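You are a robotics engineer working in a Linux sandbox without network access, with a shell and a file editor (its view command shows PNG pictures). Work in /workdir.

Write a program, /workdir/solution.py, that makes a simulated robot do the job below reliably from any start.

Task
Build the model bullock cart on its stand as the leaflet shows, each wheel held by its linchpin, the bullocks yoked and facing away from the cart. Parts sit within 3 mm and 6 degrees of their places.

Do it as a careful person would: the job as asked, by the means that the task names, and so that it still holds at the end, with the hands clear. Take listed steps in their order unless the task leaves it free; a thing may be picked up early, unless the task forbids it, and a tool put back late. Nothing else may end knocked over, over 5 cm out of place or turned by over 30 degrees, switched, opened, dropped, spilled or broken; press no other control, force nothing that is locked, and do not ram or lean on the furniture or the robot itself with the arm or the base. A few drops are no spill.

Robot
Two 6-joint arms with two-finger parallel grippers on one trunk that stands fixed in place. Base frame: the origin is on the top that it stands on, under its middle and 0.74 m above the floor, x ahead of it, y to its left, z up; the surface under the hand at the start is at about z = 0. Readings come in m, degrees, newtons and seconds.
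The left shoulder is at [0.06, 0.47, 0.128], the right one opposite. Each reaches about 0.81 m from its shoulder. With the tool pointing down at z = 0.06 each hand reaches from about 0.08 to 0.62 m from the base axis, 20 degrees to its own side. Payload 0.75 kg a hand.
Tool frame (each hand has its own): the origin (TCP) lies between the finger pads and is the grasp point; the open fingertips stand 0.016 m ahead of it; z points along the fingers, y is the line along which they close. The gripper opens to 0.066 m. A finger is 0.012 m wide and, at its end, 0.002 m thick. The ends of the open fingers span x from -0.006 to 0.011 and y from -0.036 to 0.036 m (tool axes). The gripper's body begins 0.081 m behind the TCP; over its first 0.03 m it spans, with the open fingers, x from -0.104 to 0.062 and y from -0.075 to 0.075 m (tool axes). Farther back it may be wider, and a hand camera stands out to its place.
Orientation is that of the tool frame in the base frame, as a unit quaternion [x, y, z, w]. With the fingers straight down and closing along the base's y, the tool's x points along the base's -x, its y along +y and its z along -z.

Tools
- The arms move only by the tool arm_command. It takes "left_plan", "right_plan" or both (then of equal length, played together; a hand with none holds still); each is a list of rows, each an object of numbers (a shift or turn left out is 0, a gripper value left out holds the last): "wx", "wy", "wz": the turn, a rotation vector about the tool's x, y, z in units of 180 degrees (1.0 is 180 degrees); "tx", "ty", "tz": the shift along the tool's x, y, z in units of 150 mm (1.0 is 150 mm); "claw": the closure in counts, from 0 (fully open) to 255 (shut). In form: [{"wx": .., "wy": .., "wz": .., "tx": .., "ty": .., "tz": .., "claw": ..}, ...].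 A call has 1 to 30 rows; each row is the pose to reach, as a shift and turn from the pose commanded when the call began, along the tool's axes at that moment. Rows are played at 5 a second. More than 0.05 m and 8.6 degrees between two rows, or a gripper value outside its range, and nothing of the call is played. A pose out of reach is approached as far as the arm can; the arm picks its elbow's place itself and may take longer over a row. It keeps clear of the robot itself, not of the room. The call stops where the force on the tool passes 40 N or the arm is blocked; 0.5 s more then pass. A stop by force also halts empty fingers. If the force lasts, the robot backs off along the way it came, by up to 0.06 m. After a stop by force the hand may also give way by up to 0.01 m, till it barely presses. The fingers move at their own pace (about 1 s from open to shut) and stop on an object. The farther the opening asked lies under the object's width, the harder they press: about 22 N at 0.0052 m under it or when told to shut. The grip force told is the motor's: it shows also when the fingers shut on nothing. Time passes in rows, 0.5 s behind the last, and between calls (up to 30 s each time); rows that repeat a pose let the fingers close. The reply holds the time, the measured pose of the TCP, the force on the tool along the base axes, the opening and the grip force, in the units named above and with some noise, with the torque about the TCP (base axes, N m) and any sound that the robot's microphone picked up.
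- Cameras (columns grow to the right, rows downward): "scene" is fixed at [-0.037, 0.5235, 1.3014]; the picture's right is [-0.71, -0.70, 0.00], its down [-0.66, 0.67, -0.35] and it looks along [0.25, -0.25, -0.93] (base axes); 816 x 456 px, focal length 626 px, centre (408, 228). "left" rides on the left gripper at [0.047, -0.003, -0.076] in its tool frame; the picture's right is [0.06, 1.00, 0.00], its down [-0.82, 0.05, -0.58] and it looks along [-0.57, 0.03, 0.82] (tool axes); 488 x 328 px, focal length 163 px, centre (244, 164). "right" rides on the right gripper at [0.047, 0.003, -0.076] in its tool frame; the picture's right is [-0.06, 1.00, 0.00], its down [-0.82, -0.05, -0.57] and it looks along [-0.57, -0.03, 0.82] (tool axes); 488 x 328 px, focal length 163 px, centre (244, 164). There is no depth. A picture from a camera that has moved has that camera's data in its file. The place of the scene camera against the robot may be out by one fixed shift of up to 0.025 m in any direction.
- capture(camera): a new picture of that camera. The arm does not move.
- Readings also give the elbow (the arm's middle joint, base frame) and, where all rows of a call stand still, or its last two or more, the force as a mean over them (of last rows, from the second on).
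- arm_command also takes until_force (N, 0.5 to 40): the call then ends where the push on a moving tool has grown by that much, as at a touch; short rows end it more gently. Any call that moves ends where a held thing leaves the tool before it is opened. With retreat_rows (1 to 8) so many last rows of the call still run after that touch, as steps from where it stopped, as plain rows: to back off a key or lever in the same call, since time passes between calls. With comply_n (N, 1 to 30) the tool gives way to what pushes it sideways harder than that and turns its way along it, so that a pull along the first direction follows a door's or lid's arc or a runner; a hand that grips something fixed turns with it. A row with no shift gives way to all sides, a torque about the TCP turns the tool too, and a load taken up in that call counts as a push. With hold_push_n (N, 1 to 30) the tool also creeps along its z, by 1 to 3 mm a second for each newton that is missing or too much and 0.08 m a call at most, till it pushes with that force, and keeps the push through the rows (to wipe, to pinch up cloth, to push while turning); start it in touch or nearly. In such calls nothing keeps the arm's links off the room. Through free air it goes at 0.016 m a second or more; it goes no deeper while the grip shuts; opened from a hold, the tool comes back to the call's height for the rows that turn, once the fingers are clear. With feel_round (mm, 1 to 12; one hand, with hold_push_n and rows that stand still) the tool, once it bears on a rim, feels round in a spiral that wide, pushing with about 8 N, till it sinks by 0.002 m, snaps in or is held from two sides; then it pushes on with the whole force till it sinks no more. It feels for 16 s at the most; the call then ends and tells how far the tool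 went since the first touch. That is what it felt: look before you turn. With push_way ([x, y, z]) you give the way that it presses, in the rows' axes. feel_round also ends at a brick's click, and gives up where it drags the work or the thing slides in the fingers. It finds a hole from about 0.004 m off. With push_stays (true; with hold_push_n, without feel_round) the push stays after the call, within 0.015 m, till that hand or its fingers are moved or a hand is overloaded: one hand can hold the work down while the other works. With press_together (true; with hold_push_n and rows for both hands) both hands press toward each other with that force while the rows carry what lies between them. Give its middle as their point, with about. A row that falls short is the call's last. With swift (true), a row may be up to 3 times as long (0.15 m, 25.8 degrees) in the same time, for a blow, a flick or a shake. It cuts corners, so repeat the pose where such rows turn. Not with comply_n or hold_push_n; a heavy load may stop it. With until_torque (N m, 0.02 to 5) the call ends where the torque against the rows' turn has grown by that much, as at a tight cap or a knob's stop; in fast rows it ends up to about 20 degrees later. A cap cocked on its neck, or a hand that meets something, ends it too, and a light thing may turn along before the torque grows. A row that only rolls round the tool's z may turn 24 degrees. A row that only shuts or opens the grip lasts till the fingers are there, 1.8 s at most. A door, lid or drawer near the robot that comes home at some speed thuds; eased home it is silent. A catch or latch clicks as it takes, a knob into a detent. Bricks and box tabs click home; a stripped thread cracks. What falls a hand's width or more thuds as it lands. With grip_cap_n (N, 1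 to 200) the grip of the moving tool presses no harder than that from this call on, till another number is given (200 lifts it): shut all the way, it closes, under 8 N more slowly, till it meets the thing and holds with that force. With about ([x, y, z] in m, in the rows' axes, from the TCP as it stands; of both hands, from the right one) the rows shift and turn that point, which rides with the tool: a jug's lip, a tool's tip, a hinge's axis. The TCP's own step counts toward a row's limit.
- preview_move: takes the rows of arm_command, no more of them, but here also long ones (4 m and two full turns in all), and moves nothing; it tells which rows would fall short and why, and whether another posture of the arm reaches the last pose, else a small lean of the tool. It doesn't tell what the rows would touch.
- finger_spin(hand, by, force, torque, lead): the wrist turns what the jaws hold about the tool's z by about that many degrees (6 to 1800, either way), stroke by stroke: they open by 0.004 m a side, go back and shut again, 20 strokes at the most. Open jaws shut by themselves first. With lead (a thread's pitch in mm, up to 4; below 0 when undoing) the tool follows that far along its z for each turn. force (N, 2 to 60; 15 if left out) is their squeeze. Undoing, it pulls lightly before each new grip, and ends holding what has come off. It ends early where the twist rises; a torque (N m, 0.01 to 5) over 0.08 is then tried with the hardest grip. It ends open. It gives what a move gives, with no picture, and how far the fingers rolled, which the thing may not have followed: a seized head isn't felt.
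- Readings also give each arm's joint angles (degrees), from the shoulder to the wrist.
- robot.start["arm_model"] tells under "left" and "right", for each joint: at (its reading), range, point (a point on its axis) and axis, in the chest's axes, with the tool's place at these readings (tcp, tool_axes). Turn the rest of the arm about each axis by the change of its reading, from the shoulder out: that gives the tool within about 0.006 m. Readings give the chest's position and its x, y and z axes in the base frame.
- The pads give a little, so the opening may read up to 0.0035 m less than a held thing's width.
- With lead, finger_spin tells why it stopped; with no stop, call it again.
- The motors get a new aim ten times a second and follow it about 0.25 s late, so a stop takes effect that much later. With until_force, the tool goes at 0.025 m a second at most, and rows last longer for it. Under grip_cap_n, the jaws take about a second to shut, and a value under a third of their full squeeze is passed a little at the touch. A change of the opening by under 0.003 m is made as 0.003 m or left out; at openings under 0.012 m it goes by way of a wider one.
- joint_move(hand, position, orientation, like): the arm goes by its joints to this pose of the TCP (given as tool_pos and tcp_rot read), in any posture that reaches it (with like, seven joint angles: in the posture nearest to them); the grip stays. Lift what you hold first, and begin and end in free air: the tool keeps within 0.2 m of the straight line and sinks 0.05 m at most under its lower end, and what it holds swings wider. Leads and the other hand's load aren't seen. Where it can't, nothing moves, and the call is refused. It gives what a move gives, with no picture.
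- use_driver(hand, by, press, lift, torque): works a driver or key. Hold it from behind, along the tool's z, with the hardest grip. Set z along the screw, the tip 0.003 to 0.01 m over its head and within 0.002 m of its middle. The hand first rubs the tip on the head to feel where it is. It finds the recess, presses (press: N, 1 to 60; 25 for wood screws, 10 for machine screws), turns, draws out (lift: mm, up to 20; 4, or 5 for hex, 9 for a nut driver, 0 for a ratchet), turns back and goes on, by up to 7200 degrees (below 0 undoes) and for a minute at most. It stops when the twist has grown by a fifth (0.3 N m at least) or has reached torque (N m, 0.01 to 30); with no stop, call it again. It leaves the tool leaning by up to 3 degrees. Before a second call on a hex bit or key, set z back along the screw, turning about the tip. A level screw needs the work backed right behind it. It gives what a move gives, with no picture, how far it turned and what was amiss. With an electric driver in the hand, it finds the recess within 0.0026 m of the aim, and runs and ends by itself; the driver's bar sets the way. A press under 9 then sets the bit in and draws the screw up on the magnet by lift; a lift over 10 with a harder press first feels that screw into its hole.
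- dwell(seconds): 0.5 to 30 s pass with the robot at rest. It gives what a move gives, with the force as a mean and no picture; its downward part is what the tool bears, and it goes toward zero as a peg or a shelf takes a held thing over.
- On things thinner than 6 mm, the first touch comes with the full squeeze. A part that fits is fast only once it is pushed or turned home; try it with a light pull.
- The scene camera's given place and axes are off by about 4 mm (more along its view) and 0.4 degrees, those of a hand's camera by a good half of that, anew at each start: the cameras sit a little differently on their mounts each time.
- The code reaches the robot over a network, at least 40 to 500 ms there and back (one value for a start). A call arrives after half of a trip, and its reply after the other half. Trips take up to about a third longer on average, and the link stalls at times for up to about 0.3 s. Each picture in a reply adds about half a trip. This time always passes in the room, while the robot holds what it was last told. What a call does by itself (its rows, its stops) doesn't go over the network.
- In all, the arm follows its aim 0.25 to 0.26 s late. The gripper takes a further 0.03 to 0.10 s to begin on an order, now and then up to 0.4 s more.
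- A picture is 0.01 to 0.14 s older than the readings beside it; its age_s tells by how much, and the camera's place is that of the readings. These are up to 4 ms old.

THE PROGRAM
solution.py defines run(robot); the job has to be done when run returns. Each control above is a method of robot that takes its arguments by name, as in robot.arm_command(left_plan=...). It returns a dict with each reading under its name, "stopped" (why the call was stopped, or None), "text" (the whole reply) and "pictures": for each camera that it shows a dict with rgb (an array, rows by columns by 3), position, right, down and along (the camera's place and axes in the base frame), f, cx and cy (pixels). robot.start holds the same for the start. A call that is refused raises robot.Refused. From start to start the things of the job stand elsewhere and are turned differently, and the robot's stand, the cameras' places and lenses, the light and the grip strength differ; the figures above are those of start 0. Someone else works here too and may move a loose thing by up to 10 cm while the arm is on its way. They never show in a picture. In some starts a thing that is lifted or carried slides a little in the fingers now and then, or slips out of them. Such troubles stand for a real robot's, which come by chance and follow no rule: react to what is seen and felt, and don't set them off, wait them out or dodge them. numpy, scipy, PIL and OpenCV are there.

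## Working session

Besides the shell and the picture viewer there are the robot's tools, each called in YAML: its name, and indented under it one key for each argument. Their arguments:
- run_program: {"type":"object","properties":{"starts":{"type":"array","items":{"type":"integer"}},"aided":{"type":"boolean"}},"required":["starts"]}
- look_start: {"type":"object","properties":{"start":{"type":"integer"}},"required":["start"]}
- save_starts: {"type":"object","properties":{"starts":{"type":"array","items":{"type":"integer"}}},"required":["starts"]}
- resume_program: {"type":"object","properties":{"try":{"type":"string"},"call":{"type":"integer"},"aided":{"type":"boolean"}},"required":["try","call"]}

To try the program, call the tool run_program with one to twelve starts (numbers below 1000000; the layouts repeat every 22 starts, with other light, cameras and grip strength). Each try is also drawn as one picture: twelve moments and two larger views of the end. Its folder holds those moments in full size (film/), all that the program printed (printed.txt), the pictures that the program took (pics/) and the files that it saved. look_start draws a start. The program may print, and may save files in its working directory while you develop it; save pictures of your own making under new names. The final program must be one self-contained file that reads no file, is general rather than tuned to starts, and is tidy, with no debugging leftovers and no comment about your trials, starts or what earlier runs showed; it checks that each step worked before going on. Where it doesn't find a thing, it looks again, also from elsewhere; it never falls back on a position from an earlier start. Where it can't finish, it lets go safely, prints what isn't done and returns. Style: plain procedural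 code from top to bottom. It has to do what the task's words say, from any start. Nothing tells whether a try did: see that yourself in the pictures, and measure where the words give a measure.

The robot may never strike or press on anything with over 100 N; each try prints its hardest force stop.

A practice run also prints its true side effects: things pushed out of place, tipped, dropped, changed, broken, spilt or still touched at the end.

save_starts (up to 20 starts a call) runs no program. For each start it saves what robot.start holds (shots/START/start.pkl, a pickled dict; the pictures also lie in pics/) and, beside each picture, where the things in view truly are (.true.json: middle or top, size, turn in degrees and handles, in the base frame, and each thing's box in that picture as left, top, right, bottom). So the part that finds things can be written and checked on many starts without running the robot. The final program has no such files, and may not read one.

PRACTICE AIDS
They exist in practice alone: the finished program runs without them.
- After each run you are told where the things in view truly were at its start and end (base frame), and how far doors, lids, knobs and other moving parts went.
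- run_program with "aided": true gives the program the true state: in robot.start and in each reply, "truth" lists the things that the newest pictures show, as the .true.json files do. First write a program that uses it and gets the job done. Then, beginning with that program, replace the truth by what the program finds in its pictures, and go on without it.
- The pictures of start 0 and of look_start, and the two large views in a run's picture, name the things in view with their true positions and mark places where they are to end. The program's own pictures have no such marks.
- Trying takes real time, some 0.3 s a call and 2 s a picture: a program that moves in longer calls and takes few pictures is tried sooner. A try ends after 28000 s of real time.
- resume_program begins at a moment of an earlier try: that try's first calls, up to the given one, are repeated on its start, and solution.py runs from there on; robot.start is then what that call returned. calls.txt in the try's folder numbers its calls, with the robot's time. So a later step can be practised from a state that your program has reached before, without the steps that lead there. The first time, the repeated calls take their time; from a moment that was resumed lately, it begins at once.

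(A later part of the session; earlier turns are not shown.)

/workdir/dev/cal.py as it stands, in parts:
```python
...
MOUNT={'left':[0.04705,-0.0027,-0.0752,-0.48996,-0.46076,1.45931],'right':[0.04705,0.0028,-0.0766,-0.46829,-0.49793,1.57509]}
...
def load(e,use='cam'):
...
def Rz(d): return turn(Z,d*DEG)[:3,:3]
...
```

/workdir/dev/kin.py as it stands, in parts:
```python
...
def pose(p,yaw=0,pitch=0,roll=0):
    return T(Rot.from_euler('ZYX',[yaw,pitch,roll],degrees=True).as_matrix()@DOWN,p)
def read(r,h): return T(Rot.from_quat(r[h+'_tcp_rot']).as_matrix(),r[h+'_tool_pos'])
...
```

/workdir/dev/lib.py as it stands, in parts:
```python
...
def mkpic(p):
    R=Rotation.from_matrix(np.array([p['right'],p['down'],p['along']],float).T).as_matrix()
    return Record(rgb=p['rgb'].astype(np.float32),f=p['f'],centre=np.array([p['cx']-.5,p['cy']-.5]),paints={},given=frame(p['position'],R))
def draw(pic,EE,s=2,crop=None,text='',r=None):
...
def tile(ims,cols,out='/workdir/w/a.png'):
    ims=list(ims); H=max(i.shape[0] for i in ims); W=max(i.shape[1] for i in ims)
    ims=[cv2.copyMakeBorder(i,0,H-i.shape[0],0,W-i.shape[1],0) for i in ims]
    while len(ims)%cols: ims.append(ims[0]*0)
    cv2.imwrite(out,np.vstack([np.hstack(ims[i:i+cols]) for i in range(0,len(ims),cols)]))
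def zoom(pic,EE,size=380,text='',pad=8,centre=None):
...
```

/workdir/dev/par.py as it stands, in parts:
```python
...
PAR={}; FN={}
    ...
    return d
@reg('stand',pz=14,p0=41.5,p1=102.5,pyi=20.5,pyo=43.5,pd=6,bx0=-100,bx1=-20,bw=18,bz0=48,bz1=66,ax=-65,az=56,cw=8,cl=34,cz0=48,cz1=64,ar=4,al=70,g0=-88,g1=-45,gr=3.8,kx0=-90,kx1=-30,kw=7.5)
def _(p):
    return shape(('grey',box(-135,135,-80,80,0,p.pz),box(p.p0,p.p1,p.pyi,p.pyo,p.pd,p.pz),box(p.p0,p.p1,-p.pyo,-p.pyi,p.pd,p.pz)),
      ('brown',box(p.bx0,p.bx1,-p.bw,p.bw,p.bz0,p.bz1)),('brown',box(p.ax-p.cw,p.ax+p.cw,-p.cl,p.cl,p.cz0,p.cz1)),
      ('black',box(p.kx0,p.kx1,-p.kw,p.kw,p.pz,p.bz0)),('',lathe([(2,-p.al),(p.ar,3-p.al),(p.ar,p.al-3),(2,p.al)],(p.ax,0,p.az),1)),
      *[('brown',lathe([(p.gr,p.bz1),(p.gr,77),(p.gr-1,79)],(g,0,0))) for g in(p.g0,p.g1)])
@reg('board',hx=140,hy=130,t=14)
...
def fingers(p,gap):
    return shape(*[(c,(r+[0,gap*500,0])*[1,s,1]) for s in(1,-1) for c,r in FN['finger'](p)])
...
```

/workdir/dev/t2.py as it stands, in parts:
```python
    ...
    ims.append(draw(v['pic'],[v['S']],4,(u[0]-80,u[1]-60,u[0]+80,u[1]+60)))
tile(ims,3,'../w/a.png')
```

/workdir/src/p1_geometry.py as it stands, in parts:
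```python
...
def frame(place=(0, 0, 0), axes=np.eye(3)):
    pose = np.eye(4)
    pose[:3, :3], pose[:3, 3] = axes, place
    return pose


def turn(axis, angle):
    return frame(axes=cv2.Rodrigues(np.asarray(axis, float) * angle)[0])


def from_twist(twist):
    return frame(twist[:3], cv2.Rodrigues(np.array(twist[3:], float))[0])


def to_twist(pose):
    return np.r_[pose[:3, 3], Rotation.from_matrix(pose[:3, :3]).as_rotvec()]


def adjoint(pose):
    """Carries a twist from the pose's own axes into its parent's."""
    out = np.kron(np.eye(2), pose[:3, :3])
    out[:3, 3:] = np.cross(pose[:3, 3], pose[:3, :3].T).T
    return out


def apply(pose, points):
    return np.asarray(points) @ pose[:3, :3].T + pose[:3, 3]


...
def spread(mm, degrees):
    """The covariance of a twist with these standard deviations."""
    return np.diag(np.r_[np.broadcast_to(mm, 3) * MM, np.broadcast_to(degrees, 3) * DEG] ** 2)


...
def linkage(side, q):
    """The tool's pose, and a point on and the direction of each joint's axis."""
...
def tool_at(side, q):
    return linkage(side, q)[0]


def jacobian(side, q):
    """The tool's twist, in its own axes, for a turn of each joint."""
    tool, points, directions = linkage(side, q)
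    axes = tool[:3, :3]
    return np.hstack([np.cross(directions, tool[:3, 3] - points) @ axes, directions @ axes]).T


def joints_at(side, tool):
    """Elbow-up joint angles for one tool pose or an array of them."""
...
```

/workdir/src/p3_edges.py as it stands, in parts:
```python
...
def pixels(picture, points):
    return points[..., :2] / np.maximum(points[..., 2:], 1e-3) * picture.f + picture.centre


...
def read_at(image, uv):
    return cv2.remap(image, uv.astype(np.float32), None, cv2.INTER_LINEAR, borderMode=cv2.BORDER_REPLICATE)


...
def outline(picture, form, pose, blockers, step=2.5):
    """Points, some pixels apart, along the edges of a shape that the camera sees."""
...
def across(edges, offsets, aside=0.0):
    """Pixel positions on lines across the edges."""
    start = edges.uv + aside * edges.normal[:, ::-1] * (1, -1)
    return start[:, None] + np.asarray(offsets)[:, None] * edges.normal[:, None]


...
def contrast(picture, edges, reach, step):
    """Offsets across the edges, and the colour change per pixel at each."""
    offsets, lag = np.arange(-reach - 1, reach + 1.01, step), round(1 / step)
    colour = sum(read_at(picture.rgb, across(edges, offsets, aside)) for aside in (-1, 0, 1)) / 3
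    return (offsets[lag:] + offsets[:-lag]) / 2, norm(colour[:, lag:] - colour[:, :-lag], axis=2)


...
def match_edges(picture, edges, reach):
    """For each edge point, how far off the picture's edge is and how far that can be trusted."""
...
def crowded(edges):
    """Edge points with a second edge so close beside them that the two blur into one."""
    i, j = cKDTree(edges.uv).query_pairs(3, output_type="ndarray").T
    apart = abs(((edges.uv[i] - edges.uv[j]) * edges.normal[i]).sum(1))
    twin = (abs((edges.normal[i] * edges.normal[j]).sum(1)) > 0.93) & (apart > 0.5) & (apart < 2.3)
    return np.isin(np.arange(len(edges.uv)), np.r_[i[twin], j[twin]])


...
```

View /workdir/w/a.png

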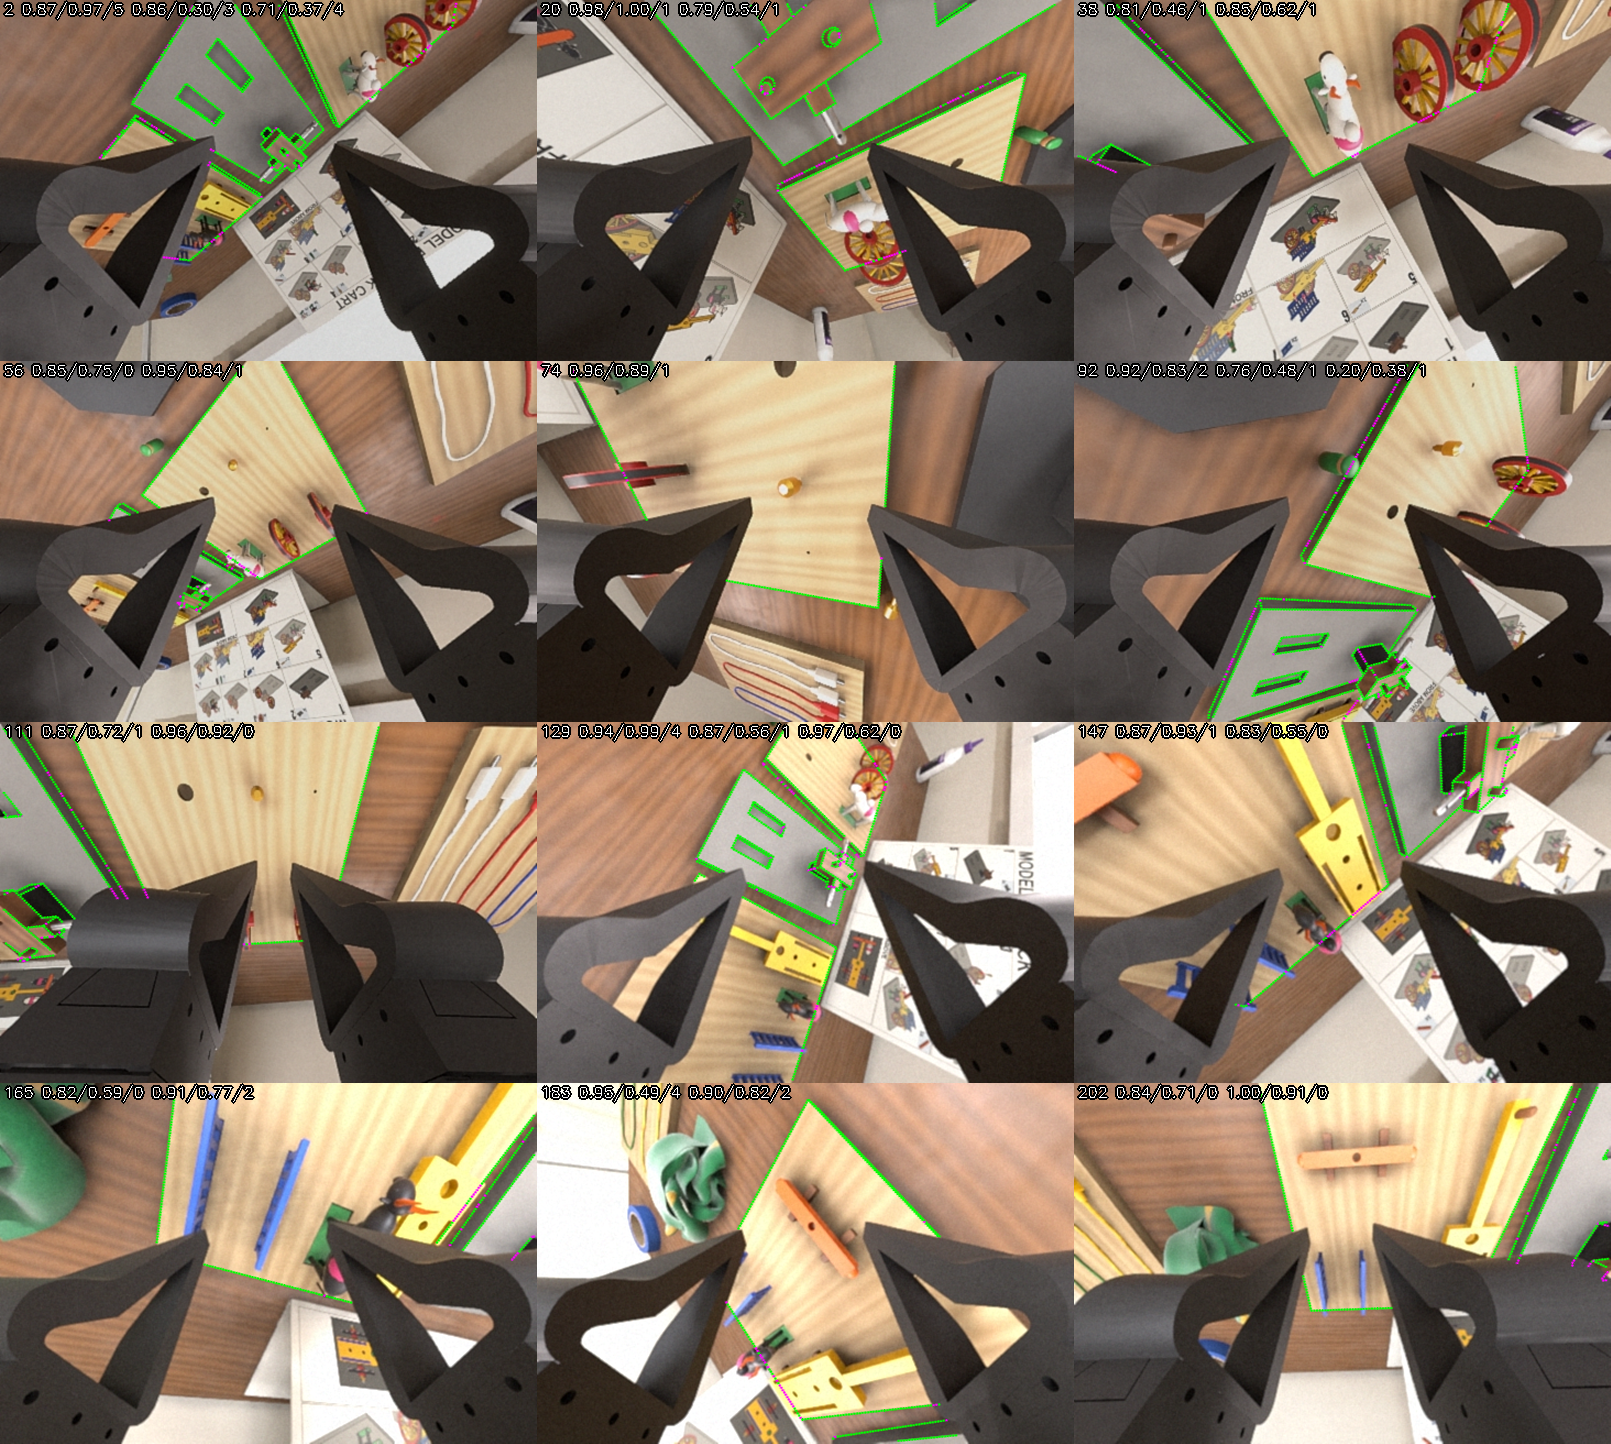

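```bash
cd /workdir/dev; cat > ba2.py <<'E'
from cal import *
import scipy.linalg
def gravity(h,q):
    M,Pp,A=linkage(h,q); cm=[(Pp[1]+Pp[2])/2,(Pp[2]+Pp[3])/2,Pp[3]+.1*M[:3,2]]; ms=[.8,.7,.7]
    return np.array([sum(m*np.cross(c-Pp[j],[0,0,-9.8])@A[j] for k,(m,c) in enumerate(zip(ms,cm)) if k>=[0,0,1,2,2,2][j]) for j in range(6)])
def views(run,use='cam'):
    V=[]
    for i,e in enumerate(pickle.load(open(f'../runs/{run}/log.pkl','rb'))):
        if e['kind']!='pic' or e['cam']=='scene': continue
        h=e['cam']; pic=mkpic(e['pic']); r=e['r']; T={k:frame(r[k+'_tool_pos'],Rotation.from_quat(r[k+'_tcp_rot']).as_matrix()) for k in SHOULDER}
        if use=='cam': T[h]=pic.given@inv(from_twist(np.array(MOUNT[h])))
        V.append(Record(i=i,h=h,tag=e['tag'],pic=pic,raw=pic.rgb,q=joints_at(h,T[h]),qs={k:joints_at(k,T[k]) for k in T},gap=r[h+'_finger_gap'],gaps={k:r[k+'_finger_gap'] for k in T},w=np.zeros(6)))
    return V
def campose(v,K): 
    return tool_at(v.h,v.q+K[v.h+'off']+K['sag']*gravity(v.h,v.q))@from_twist(v.w)@K[v.h+'mount']
def ba(V,K,objs,free,Rs=(3,2,2,1.5,1.5),gamma=1.,lens=False,sag=False,kin=True,maxd=.33,quiet=False,sig=2.,wob=WOBBLE):
    """objs: Record(kind,pose,doubt,pose0); free: {kind:[keys]}"""
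    idx={}; n=0
    def slot(k,m):
        nonlocal n; idx[k]=slice(n,n+m); n+=m
    for h in SHOULDER: slot(h+'off',6); slot(h+'mount',6)
    slot('sag',6); slot('lens',4); slot('fat',1)
    for j,o in enumerate(objs): slot(('o',j),6)
    for k in free: slot(('p',k),len(free[k]))
    for v in V: slot(('v',v.i,id(v)),6); v.pic.rgb=((v.raw/255)**gamma*255).astype(np.float32); v.pic.paints={}
    for R in Rs:
        H=np.zeros((n,n)); b=np.zeros(n)
        def prior(k,C,cur): H[idx[k],idx[k]]+=inv(C); b[idx[k]]-=inv(C)@cur
        for h in SHOULDER:
            prior(h+'off',np.eye(6)*(3*DEG if kin else 1e-7)**2,K[h+'off']*kin); prior(h+'mount',spread(2,.2) if kin else spread(1e-4,1e-5),to_twist(inv(from_twist(np.array(MOUNT[h])))@K[h+'mount'])*kin)
        prior('sag',np.eye(6)*(.01 if sag else 1e-7)**2,K['sag']*sag); prior('lens',np.eye(4)*(2 if lens else 1e-6)**2,K['lens']*lens); prior('fat',np.eye(1)*1e-8,np.zeros(1))
        for j,o in enumerate(objs): prior(('o',j),o.doubt,to_twist(inv(o.pose0)@o.pose))
        for k in free: prior(('p',k),np.eye(len(free[k]))*sig**2,np.zeros(len(free[k])))
        mods={o.kind:FN[o.kind](PAR[o.kind]) for o in objs}; dm={k:[FN[k]({**PAR[k],a:PAR[k][a]+.01}) for a in free[k]] for k in free if k!='finger'}
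        fc={}; stat={}
        for v in V:
            prior(('v',v.i,id(v)),wob,v.w); C=campose(v,K); Ci=inv(C); pic=v.pic; A=adjoint(inv(K[v.h+'mount'])); v.C=C
            pic.f=163.3+K['lens'][0]; pic.centre=np.array([243.5,163.5])+K['lens'][1:3]
            Jq=A@jacobian(v.h,v.q+K[v.h+'off']); v.E={}
            if v.gap not in fc: fc[v.gap]=fingers(PAR['finger'],v.gap),[fingers({**PAR['finger'],a:PAR['finger'][a]+.01},v.gap) for a in free.get('finger',())]
            items=[(j,o.kind,mods[o.kind],Ci@o.pose) for j,o in enumerate(objs)]+[(-1,'finger',fc[v.gap][0],inv(K[v.h+'mount']))]
            for j,kind,mod,M in items:
                if kind=='finger' and 'finger' not in free: continue
                if kind not in('stand','board','finger') and (kind not in free or norm(apply(M,mod.middle))>maxd*(.6 if mod.radius<.03 else 1)): continue
                E=outline(pic,mod,M,[(m2,M2) for j2,_,m2,M2 in items if j2!=j],2. if mod.radius>.03 else 1.)
                if len(E.uv)<15: continue
                r,tr=match_edges(pic,E,R); uv=(E.uv-pic.centre)/pic.f; rad=(uv*E.normal).sum(1); k1=(uv**2).sum(1)*rad; r=r-K['lens'][3]*k1
                w=tr*np.where(crowded(E),.3,2)/(1+(r/(R/3))**2)**2; E.good=(tr>.25)&(abs(r)<.8); E.r=r; E.w=w; v.E[j]=E
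                Jc=-E.slope@adjoint(inv(M)); cols=[(v.h+'mount',Jc),('lens',np.c_[rad,E.normal,k1])]
                if j>=0: cols+=[(v.h+'off',Jc@Jq),('sag',Jc@Jq*gravity(v.h,v.q)),(('v',v.i,id(v)),Jc@A),(('o',j),E.slope)]
                if kind in free:
                    e=E.edge; Xp=apply(inv(M),E.points); d=mod.ends[e]-mod.starts[e]; f=(((Xp-mod.starts[e])*d).sum(1)/(d*d).sum(1))[:,None]
                    cols.append((('p',kind),np.array([((m.starts[e]*(1-f)+m.ends[e]*f-Xp)*E.slope[:,:3]).sum(1)/.01 if len(m.starts)==len(mod.starts) else 0*r for m in(fc[v.gap][1] if j<0 else dm[kind])]).T.reshape(len(r),-1)))
                ii=np.concatenate([np.arange(n)[idx[k]] for k,_ in cols]); J=np.hstack([c for _,c in cols])
                w=w/(1+len(w)/400); H[np.ix_(ii,ii)]+=J.T@(J*w[:,None]); b[ii]+=J.T@(w*r); stat.setdefault(kind,[]).append(np.c_[r,E.good,E.rim])
        x=np.linalg.solve(H,b)
        for h in SHOULDER: K[h+'off']=K[h+'off']+x[idx[h+'off']]; K[h+'mount']=K[h+'mount']@from_twist(x[idx[h+'mount']])
        K['sag']=K['sag']+x[idx['sag']]; K['lens']=K['lens']+x[idx['lens']]
        for j,o in enumerate(objs): o.pose=o.pose@from_twist(x[idx['o',j]])
        for k in free:
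            for a,d in zip(free[k],x[idx['p',k]]): PAR[k][a]=float(PAR[k][a]+d)
        for v in V: v.w=v.w+x[idx['v',v.i,id(v)]]
    for v in V: v.pic.rgb=v.raw
    sd=np.sqrt(np.diag(inv(H)))
    for k,s in stat.items():
        s=np.vstack(s); g=s[:,1]>0; print(f'{k} ok {g.mean():.2f} rms {s[g,0].std():.3f} rim {s[g&(s[:,2]>0),0].mean():+.2f}',end=' | ')
    print('\nwobble',np.std([v.w for v in V],0)*U6,'lens',K['lens'],'sag',K['sag']/DEG)
    if not quiet:
        for k in free: print(k,', '.join(f'{a}={PAR[k][a]:.2f}'+(f'(±{s:.1f})' if s>.2 else '') for a,s in zip(free[k],sd[idx['p',k]])))
def obj(kind,pose,doubt=None): return Record(kind=kind,pose=pose,pose0=pose,doubt=spread(3,2) if doubt is None else doubt)
def start8(use='cam'):
    cams,B,kk=pickle.load(open('../w/cal8.pkl','rb')); K={'sag':np.zeros(6),'lens':np.zeros(4)}
    for h in kk: K[h+'off'],K[h+'mount']=kk[h]
    V=views('008_start0',use); flat=spread((1,1,.05),(.01,.01,.5))
    return V,K,[obj('stand',frame((.328,.199,0),Rz(183.8)),flat),obj('board',frame((.345,.45,0),Rz(-.3)),flat),obj('board',frame((.347,-.04,0),Rz(-1.5)),flat)],B
if __name__=='__main__':
    for gamma,use,lens,sag in((1,'cam',0,0),(1.6,'cam',0,0),(2.2,'cam',0,0),(1.6,'tool',0,0),(1.6,'cam',1,1)):
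        V,K,O,B=start8(use); V=[v for v in V if not v.tag.startswith(('claw','hand'))]
        for o,b in zip(O,B): o.pose=b
        print('==',gamma,use); ba(V,K,O,{'board':['hx','hy','t']},gamma=gamma,lens=lens,sag=sag); PAR['board'].update(hx=140,hy=130,t=14)
E
time python3 ba2.py
```

```text
== 1 cam
stand ok 0.90 rms 0.320 rim -0.06 | board ok 0.90 rms 0.246 rim +0.02 | 
wobble [0.21 0.23 0.2  0.07 0.07 0.06] lens [0. 0. 0. 0.] sag [ 0. -0.  0.  0.  0. -0.]
board hx=140.29, hy=130.24, t=12.52
== 1.6 cam
stand ok 0.90 rms 0.286 rim -0.05 | board ok 0.89 rms 0.239 rim +0.02 | 
wobble [0.21 0.23 0.2  0.07 0.07 0.06] lens [0. 0. 0. 0.] sag [ 0. -0.  0.  0.  0. -0.]
board hx=140.24, hy=130.18, t=12.48
== 2.2 cam
stand ok 0.87 rms 0.268 rim -0.03 | board ok 0.86 rms 0.231 rim +0.02 | 
wobble [0.2  0.22 0.2  0.07 0.07 0.06] lens [ 0.  0. -0.  0.] sag [ 0. -0.  0.  0.  0. -0.]
board hx=140.20, hy=130.12, t=12.36
== 1.6 tool
stand ok 0.90 rms 0.285 rim -0.05 | board ok 0.88 rms 0.241 rim +0.02 | 
wobble [0.2  0.22 0.2  0.09 0.08 0.07] lens [0. 0. 0. 0.] sag [ 0. -0.  0.  0.  0. -0.]
board hx=140.22, hy=130.09, t=12.53
== 1.6 cam
stand ok 0.90 rms 0.284 rim -0.05 | board ok 0.88 rms 0.238 rim +0.02 | 
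wobble [0.2  0.22 0.17 0.07 0.06 0.05] lens [ 0.11  0.13 -0.03  0.08] sag [ 0.   -0.02  0.05  0.21  0.14  0.  ]
board hx=140.24, hy=130.19, t=12.38
real	0m21.603s
user	0m21.496s
sys	0m0.758s
```

```bash
cd /workdir/dev; sed -i "s/@reg('stand',pz=14,/@reg('stand',hx=135,hy=80,gz=79,pz=14,/; s/box(-135,135,-80,80,0,p.pz)/box(-p.hx,p.hx,-p.hy,p.hy,0,p.pz)/; s/(p.gr,77),(p.gr-1,79)/(p.gr,p.gz-2),(p.gr-1,p.gz)/" par.py; cat > c2.py <<'E'
from ba2 import *
import copy
P0=copy.deepcopy(PAR)
for gamma in(1,2.2):
    PAR.update(copy.deepcopy(P0))
    V,K,O,B=start8(); V=[v for v in V if not v.tag.startswith(('claw','hand'))]
    for o,b in zip(O,B): o.pose=b
    print('==',gamma); ba(V,K,O,{'board':['hx','hy','t'],'stand':[k for k in PAR['stand'] if k not in('ar','al')]},gamma=gamma,lens=1,sag=1,Rs=(3,3,2,2,2,1.5,1.5,1.5))
    print([(o.pose[:3,3]*1e3) for o in O],K['leftoff']/DEG,K['rightoff']/DEG)
W={v.i:v for v in V}
def show(v,j,s=4):
    im=zoom(v.pic,[],780,centre=[v.E[j]]); E=v.E[j]; uv=E.uv; c=(uv.min(0)+uv.max(0))/2; h=np.ptp(uv,axis=0).max()/2+8; s=390/h
    for p,n,r,g in zip(uv,E.normal,E.r,E.good):
        a=(p-c)*s+390; cv2.line(im,tuple(a.astype(int)),tuple((a+n*r*30).astype(int)),(0,255,0) if g else (255,0,255),1)
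    return im
tile([show(W[i],j) for i,j in((2,0),(8,0),(58,1),(20,0))],2)
E
time python3 c2.py
```

```text
== 1
stand ok 0.92 rms 0.293 rim -0.03 | board ok 0.90 rms 0.241 rim +0.02 | 
wobble [0.19 0.19 0.16 0.06 0.06 0.04] lens [0.12 0.17 0.04 0.07] sag [ 0.   -0.02 -0.01  0.17  0.16  0.  ]
board hx=140.57, hy=130.46, t=12.64
stand hx=135.43, hy=80.25, gz=77.73, pz=14.13, p0=41.67, p1=102.70, pyi=20.60, pyo=43.55, pd=6.85, bx0=-99.72, bx1=-20.17, bw=17.91, bz0=48.92, bz1=66.31, ax=-65.14, az=56.00(±2.0), cw=7.99, cl=33.82, cz0=48.24, cz1=65.20, g0=-88.08, g1=-45.05, gr=3.71, kx0=-89.69, kx1=-30.37, kw=6.75
[array([327.74, 200.63,   0.23]), array([346.14, 452.11,  -0.23]), array([346.47, -39.05,   0.01])] [-1.75  0.46 -0.5   4.48  0.07  0.72] [-0.34  0.29 -0.3   0.73  0.75  1.17]
== 2.2
stand ok 0.89 rms 0.254 rim -0.03 | board ok 0.87 rms 0.220 rim +0.02 | 
wobble [0.18 0.19 0.16 0.06 0.05 0.04] lens [0.07 0.13 0.05 0.04] sag [ 0.   -0.02 -0.02  0.13  0.12  0.  ]
board hx=140.41, hy=130.29, t=13.10
stand hx=135.28, hy=80.12, gz=79.16(±0.2), pz=14.78, p0=41.50, p1=102.85, pyi=20.43, pyo=43.75, pd=6.91, bx0=-99.94, bx1=-20.13, bw=17.78, bz0=49.48, bz1=66.97, ax=-65.16, az=56.00(±2.0), cw=7.82, cl=33.76, cz0=48.80(±0.2), cz1=65.88, g0=-88.12, g1=-45.03, gr=3.85, kx0=-90.06, kx1=-30.13, kw=7.18
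[array([327.69, 200.68,   0.15]), array([346.1 , 452.15,  -0.16]), array([346.36, -39.16,   0.  ])] [-1.74  0.41 -0.47  4.48  0.1   0.72] [-0.34  0.23 -0.27  0.73  0.78  1.17]
real	0m16.707s
user	0m31.377s
sys	0m0.494s
```

View /workdir/w/a.png

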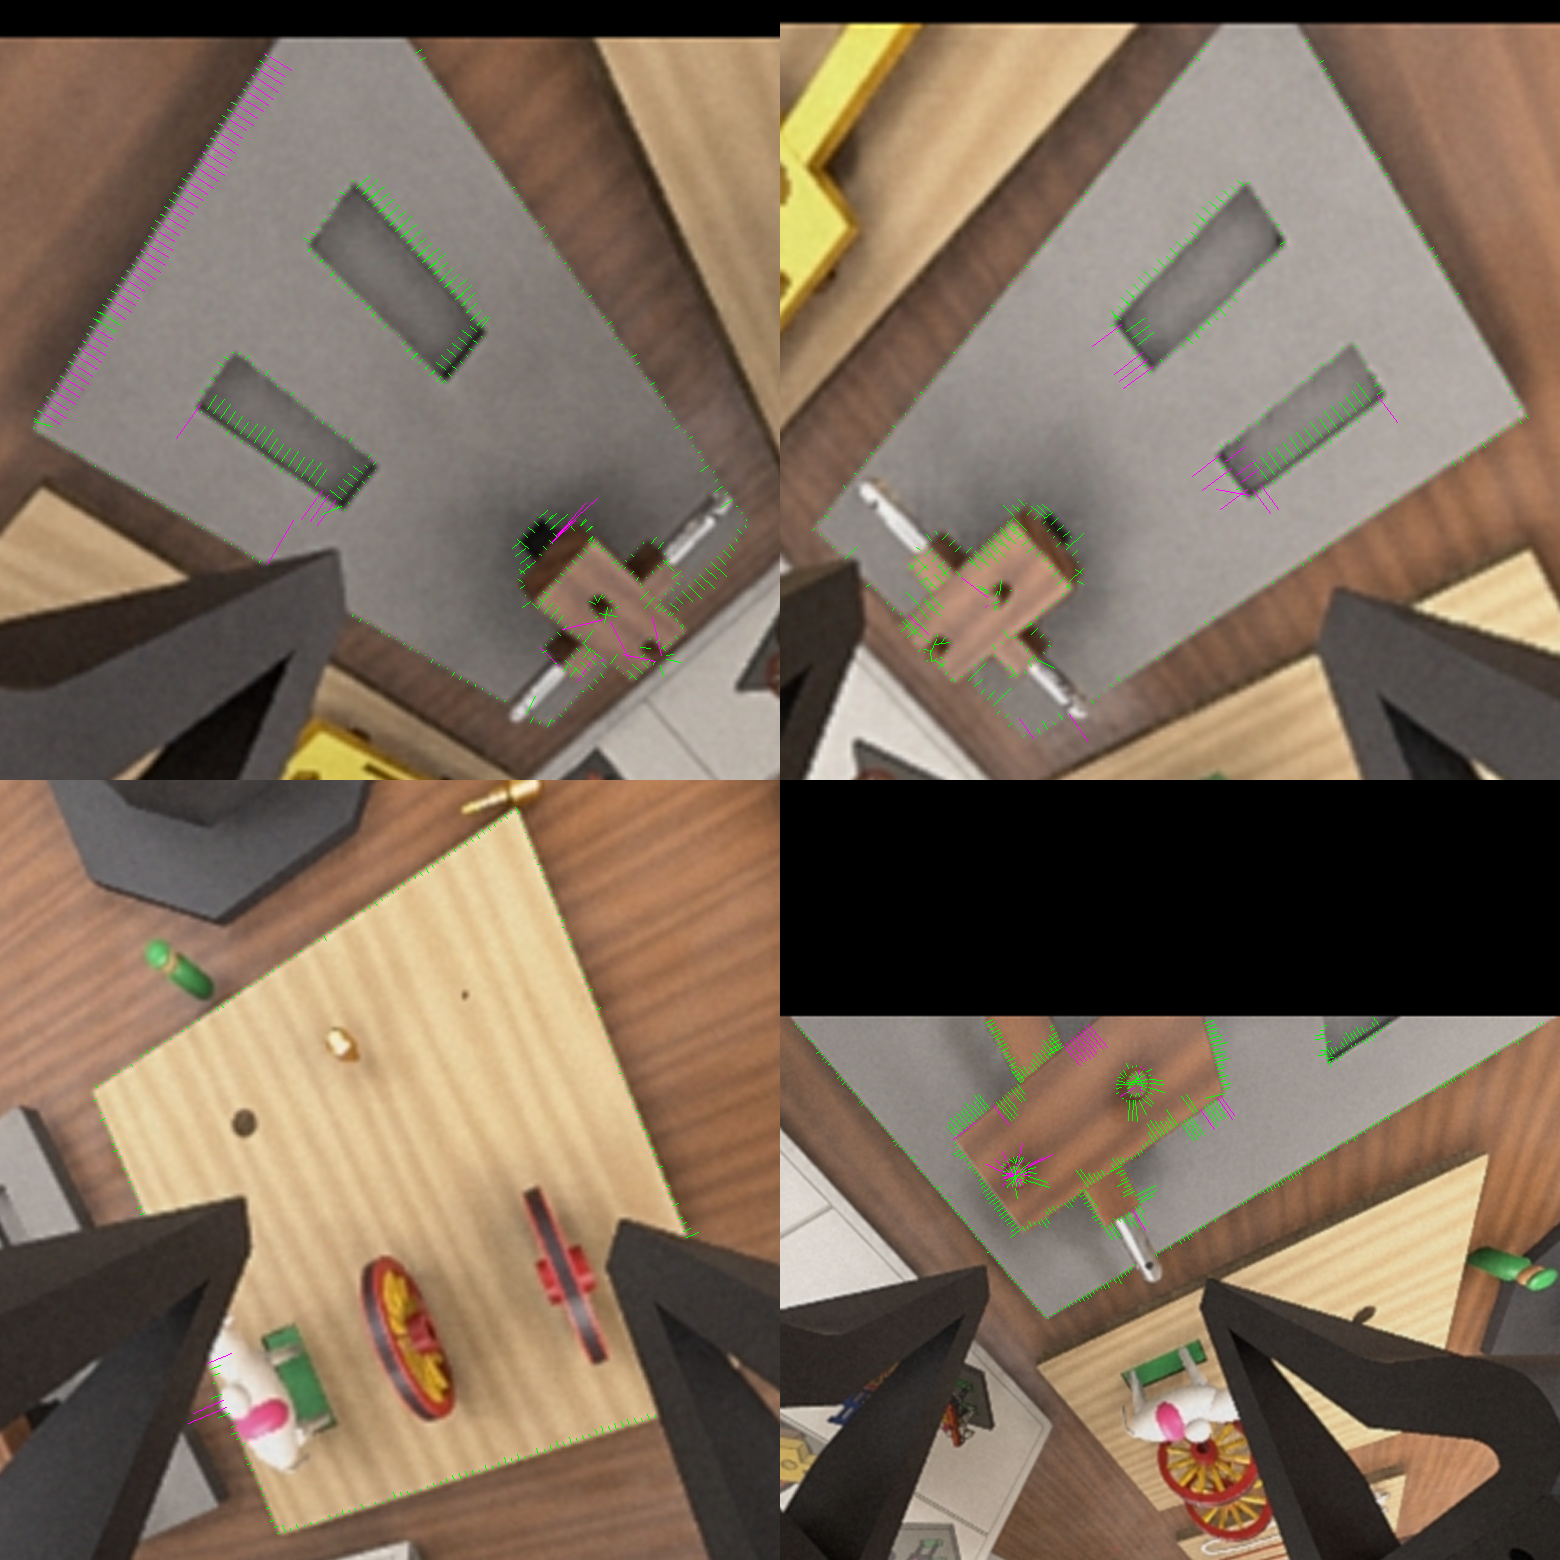

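```bash
cd /workdir/dev; python3 - <<'E'
import re
s=open('../src/p3_edges.py').read()
s=s.replace('''    colour = sum(read_at(picture.rgb, across(edges, offsets, aside)) for aside in (-1, 0, 1)) / 3
    return (offsets[lag:] + offsets[:-lag]) / 2, norm(colour[:, lag:] - colour[:, :-lag], axis=2)
''','''    light = sum(read_at(picture.light, across(edges, offsets, aside)) for aside in (-1, 0, 1)) / 3
    levels = 116 * (light.mean(1, keepdims=True) + 0.004) ** -0.55
    return (offsets[lag:] + offsets[:-lag]) / 2, norm((light[:, lag:] - light[:, :-lag]) * levels, axis=2)
''')
open('../src/p3_edges.py','w').write(s)
s=open('lib.py').read()
s=s.replace("f=p['f'],","light=(p['rgb'].astype(np.float32)/255)**2.2,f=p['f'],"); open('lib.py','w').write(s)
s=open('ba2.py').read()
s=s.replace("; v.pic.rgb=((v.raw/255)**gamma*255).astype(np.float32); v.pic.paints={}",""); open('ba2.py','w').write(s)
E
cat > c2.py <<'E'
from ba2 import *
V,K,O,B=start8(); 
for o,b in zip(O,B): o.pose=b
ba(V,K,O,{'board':['hx','hy','t'],'stand':[k for k in PAR['stand'] if k not in('ar','al')]},lens=0,sag=1,Rs=(3,3,2,2,2,1.5,1.5,1.5))
print([(o.pose[:3,3]*1e3,to_twist(o.pose)[5]/DEG) for o in O],K['leftoff']/DEG,K['rightoff']/DEG)
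pickle.dump((K,O,{v.i:v.w for v in V},PAR),open('../w/ba8.pkl','wb'))
E
python3 c2.py; cat > rect.py <<'E'
from ba2 import *
K,O,Ws,P1=pickle.load(open('../w/ba8.pkl','rb')); V=views('008_start0'); W={v.i:v for v in V}
for k in('stand','board'): PAR[k].update(P1[k])
for v in V: v.w=Ws[v.i]; v.C=campose(v,K)
def rect(v,F,x0,x1,y0,y1,s,step=10,gain=1):
    """F: pose of plane (x right, y up)"""
    gx,gy=np.meshgrid(np.arange(x0,x1,1/s),np.arange(y1,y0,-1/s)); uv=pixels(v.pic,apply(inv(v.C)@F,np.stack([gx,gy,0*gx],-1)*MM))
    im=np.clip(cv2.remap(v.pic.rgb,uv.astype(np.float32),None,cv2.INTER_CUBIC)*gain,0,255)[...,::-1].astype(np.uint8).copy()
    for x in range(int(np.ceil(x0/step))*step,x1,step):
        cv2.putText(im,str(x),(int((x-x0)*s)-9,10),0,.33,(255,0,0),1)
        for y in range(int(np.ceil(y0/step))*step,y1,step): cv2.drawMarker(im,(int((x-x0)*s),int((y1-y)*s)),(255,0,0),cv2.MARKER_CROSS,5)
    for y in range(int(np.ceil(y0/step))*step,y1,step): cv2.putText(im,str(y),(0,int((y1-y)*s)+4),0,.33,(255,0,0),1)
    return im
SIDE=turn(X,90*DEG)
if __name__=='__main__':
    bed=frame((.3535,.0405,.034),Rz(178.5)); bull=frame((.394+.0005,.372,.004),Rz(180)); rail=frame((.415,-.0865,.004),Rz(178.5))
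    tile([rect(W[i],bed,-125,125,-35,35,6) for i in(149,155)],1,'../w/a.png')
    tile([rect(W[i],bull@SIDE,-55,55,-5,92,5) for i in(28,34,32,40)]+[rect(W[i],rail@SIDE,-55,55,-5,50,5) for i in(167,161)],3,'../w/b.png')
E
python3 rect.py
```

```text
stand ok 0.91 rms 0.259 rim -0.02 | board ok 0.89 rms 0.226 rim +0.02 | 
wobble [0.17 0.18 0.15 0.05 0.05 0.03] lens [ 0.  0. -0.  0.] sag [ 0.   -0.02 -0.02  0.15  0.11  0.  ]
board hx=140.43, hy=130.30, t=12.94
stand hx=135.32, hy=80.13, gz=78.51(±0.2), pz=14.42, p0=41.47, p1=102.88, pyi=20.44, pyo=43.76, pd=6.58, bx0=-99.94, bx1=-20.13, bw=17.83, bz0=49.16, bz1=66.64, ax=-65.19, az=56.00(±2.0), cw=7.83, cl=33.78, cz0=48.52, cz1=65.53, g0=-88.18, g1=-45.03, gr=3.86, kx0=-90.13, kx1=-30.15, kw=7.10
[(array([327.66, 200.64,   0.25]), np.float64(-176.18461306103285)), (array([346.09, 452.13,  -0.21]), np.float64(-0.2791644844148378)), (array([346.34, -39.23,  -0.03]), np.float64(-1.5641210882551029))] [-1.75  0.4  -0.46  4.48  0.07  0.73] [-0.34  0.24 -0.27  0.73  0.79  1.19]
```

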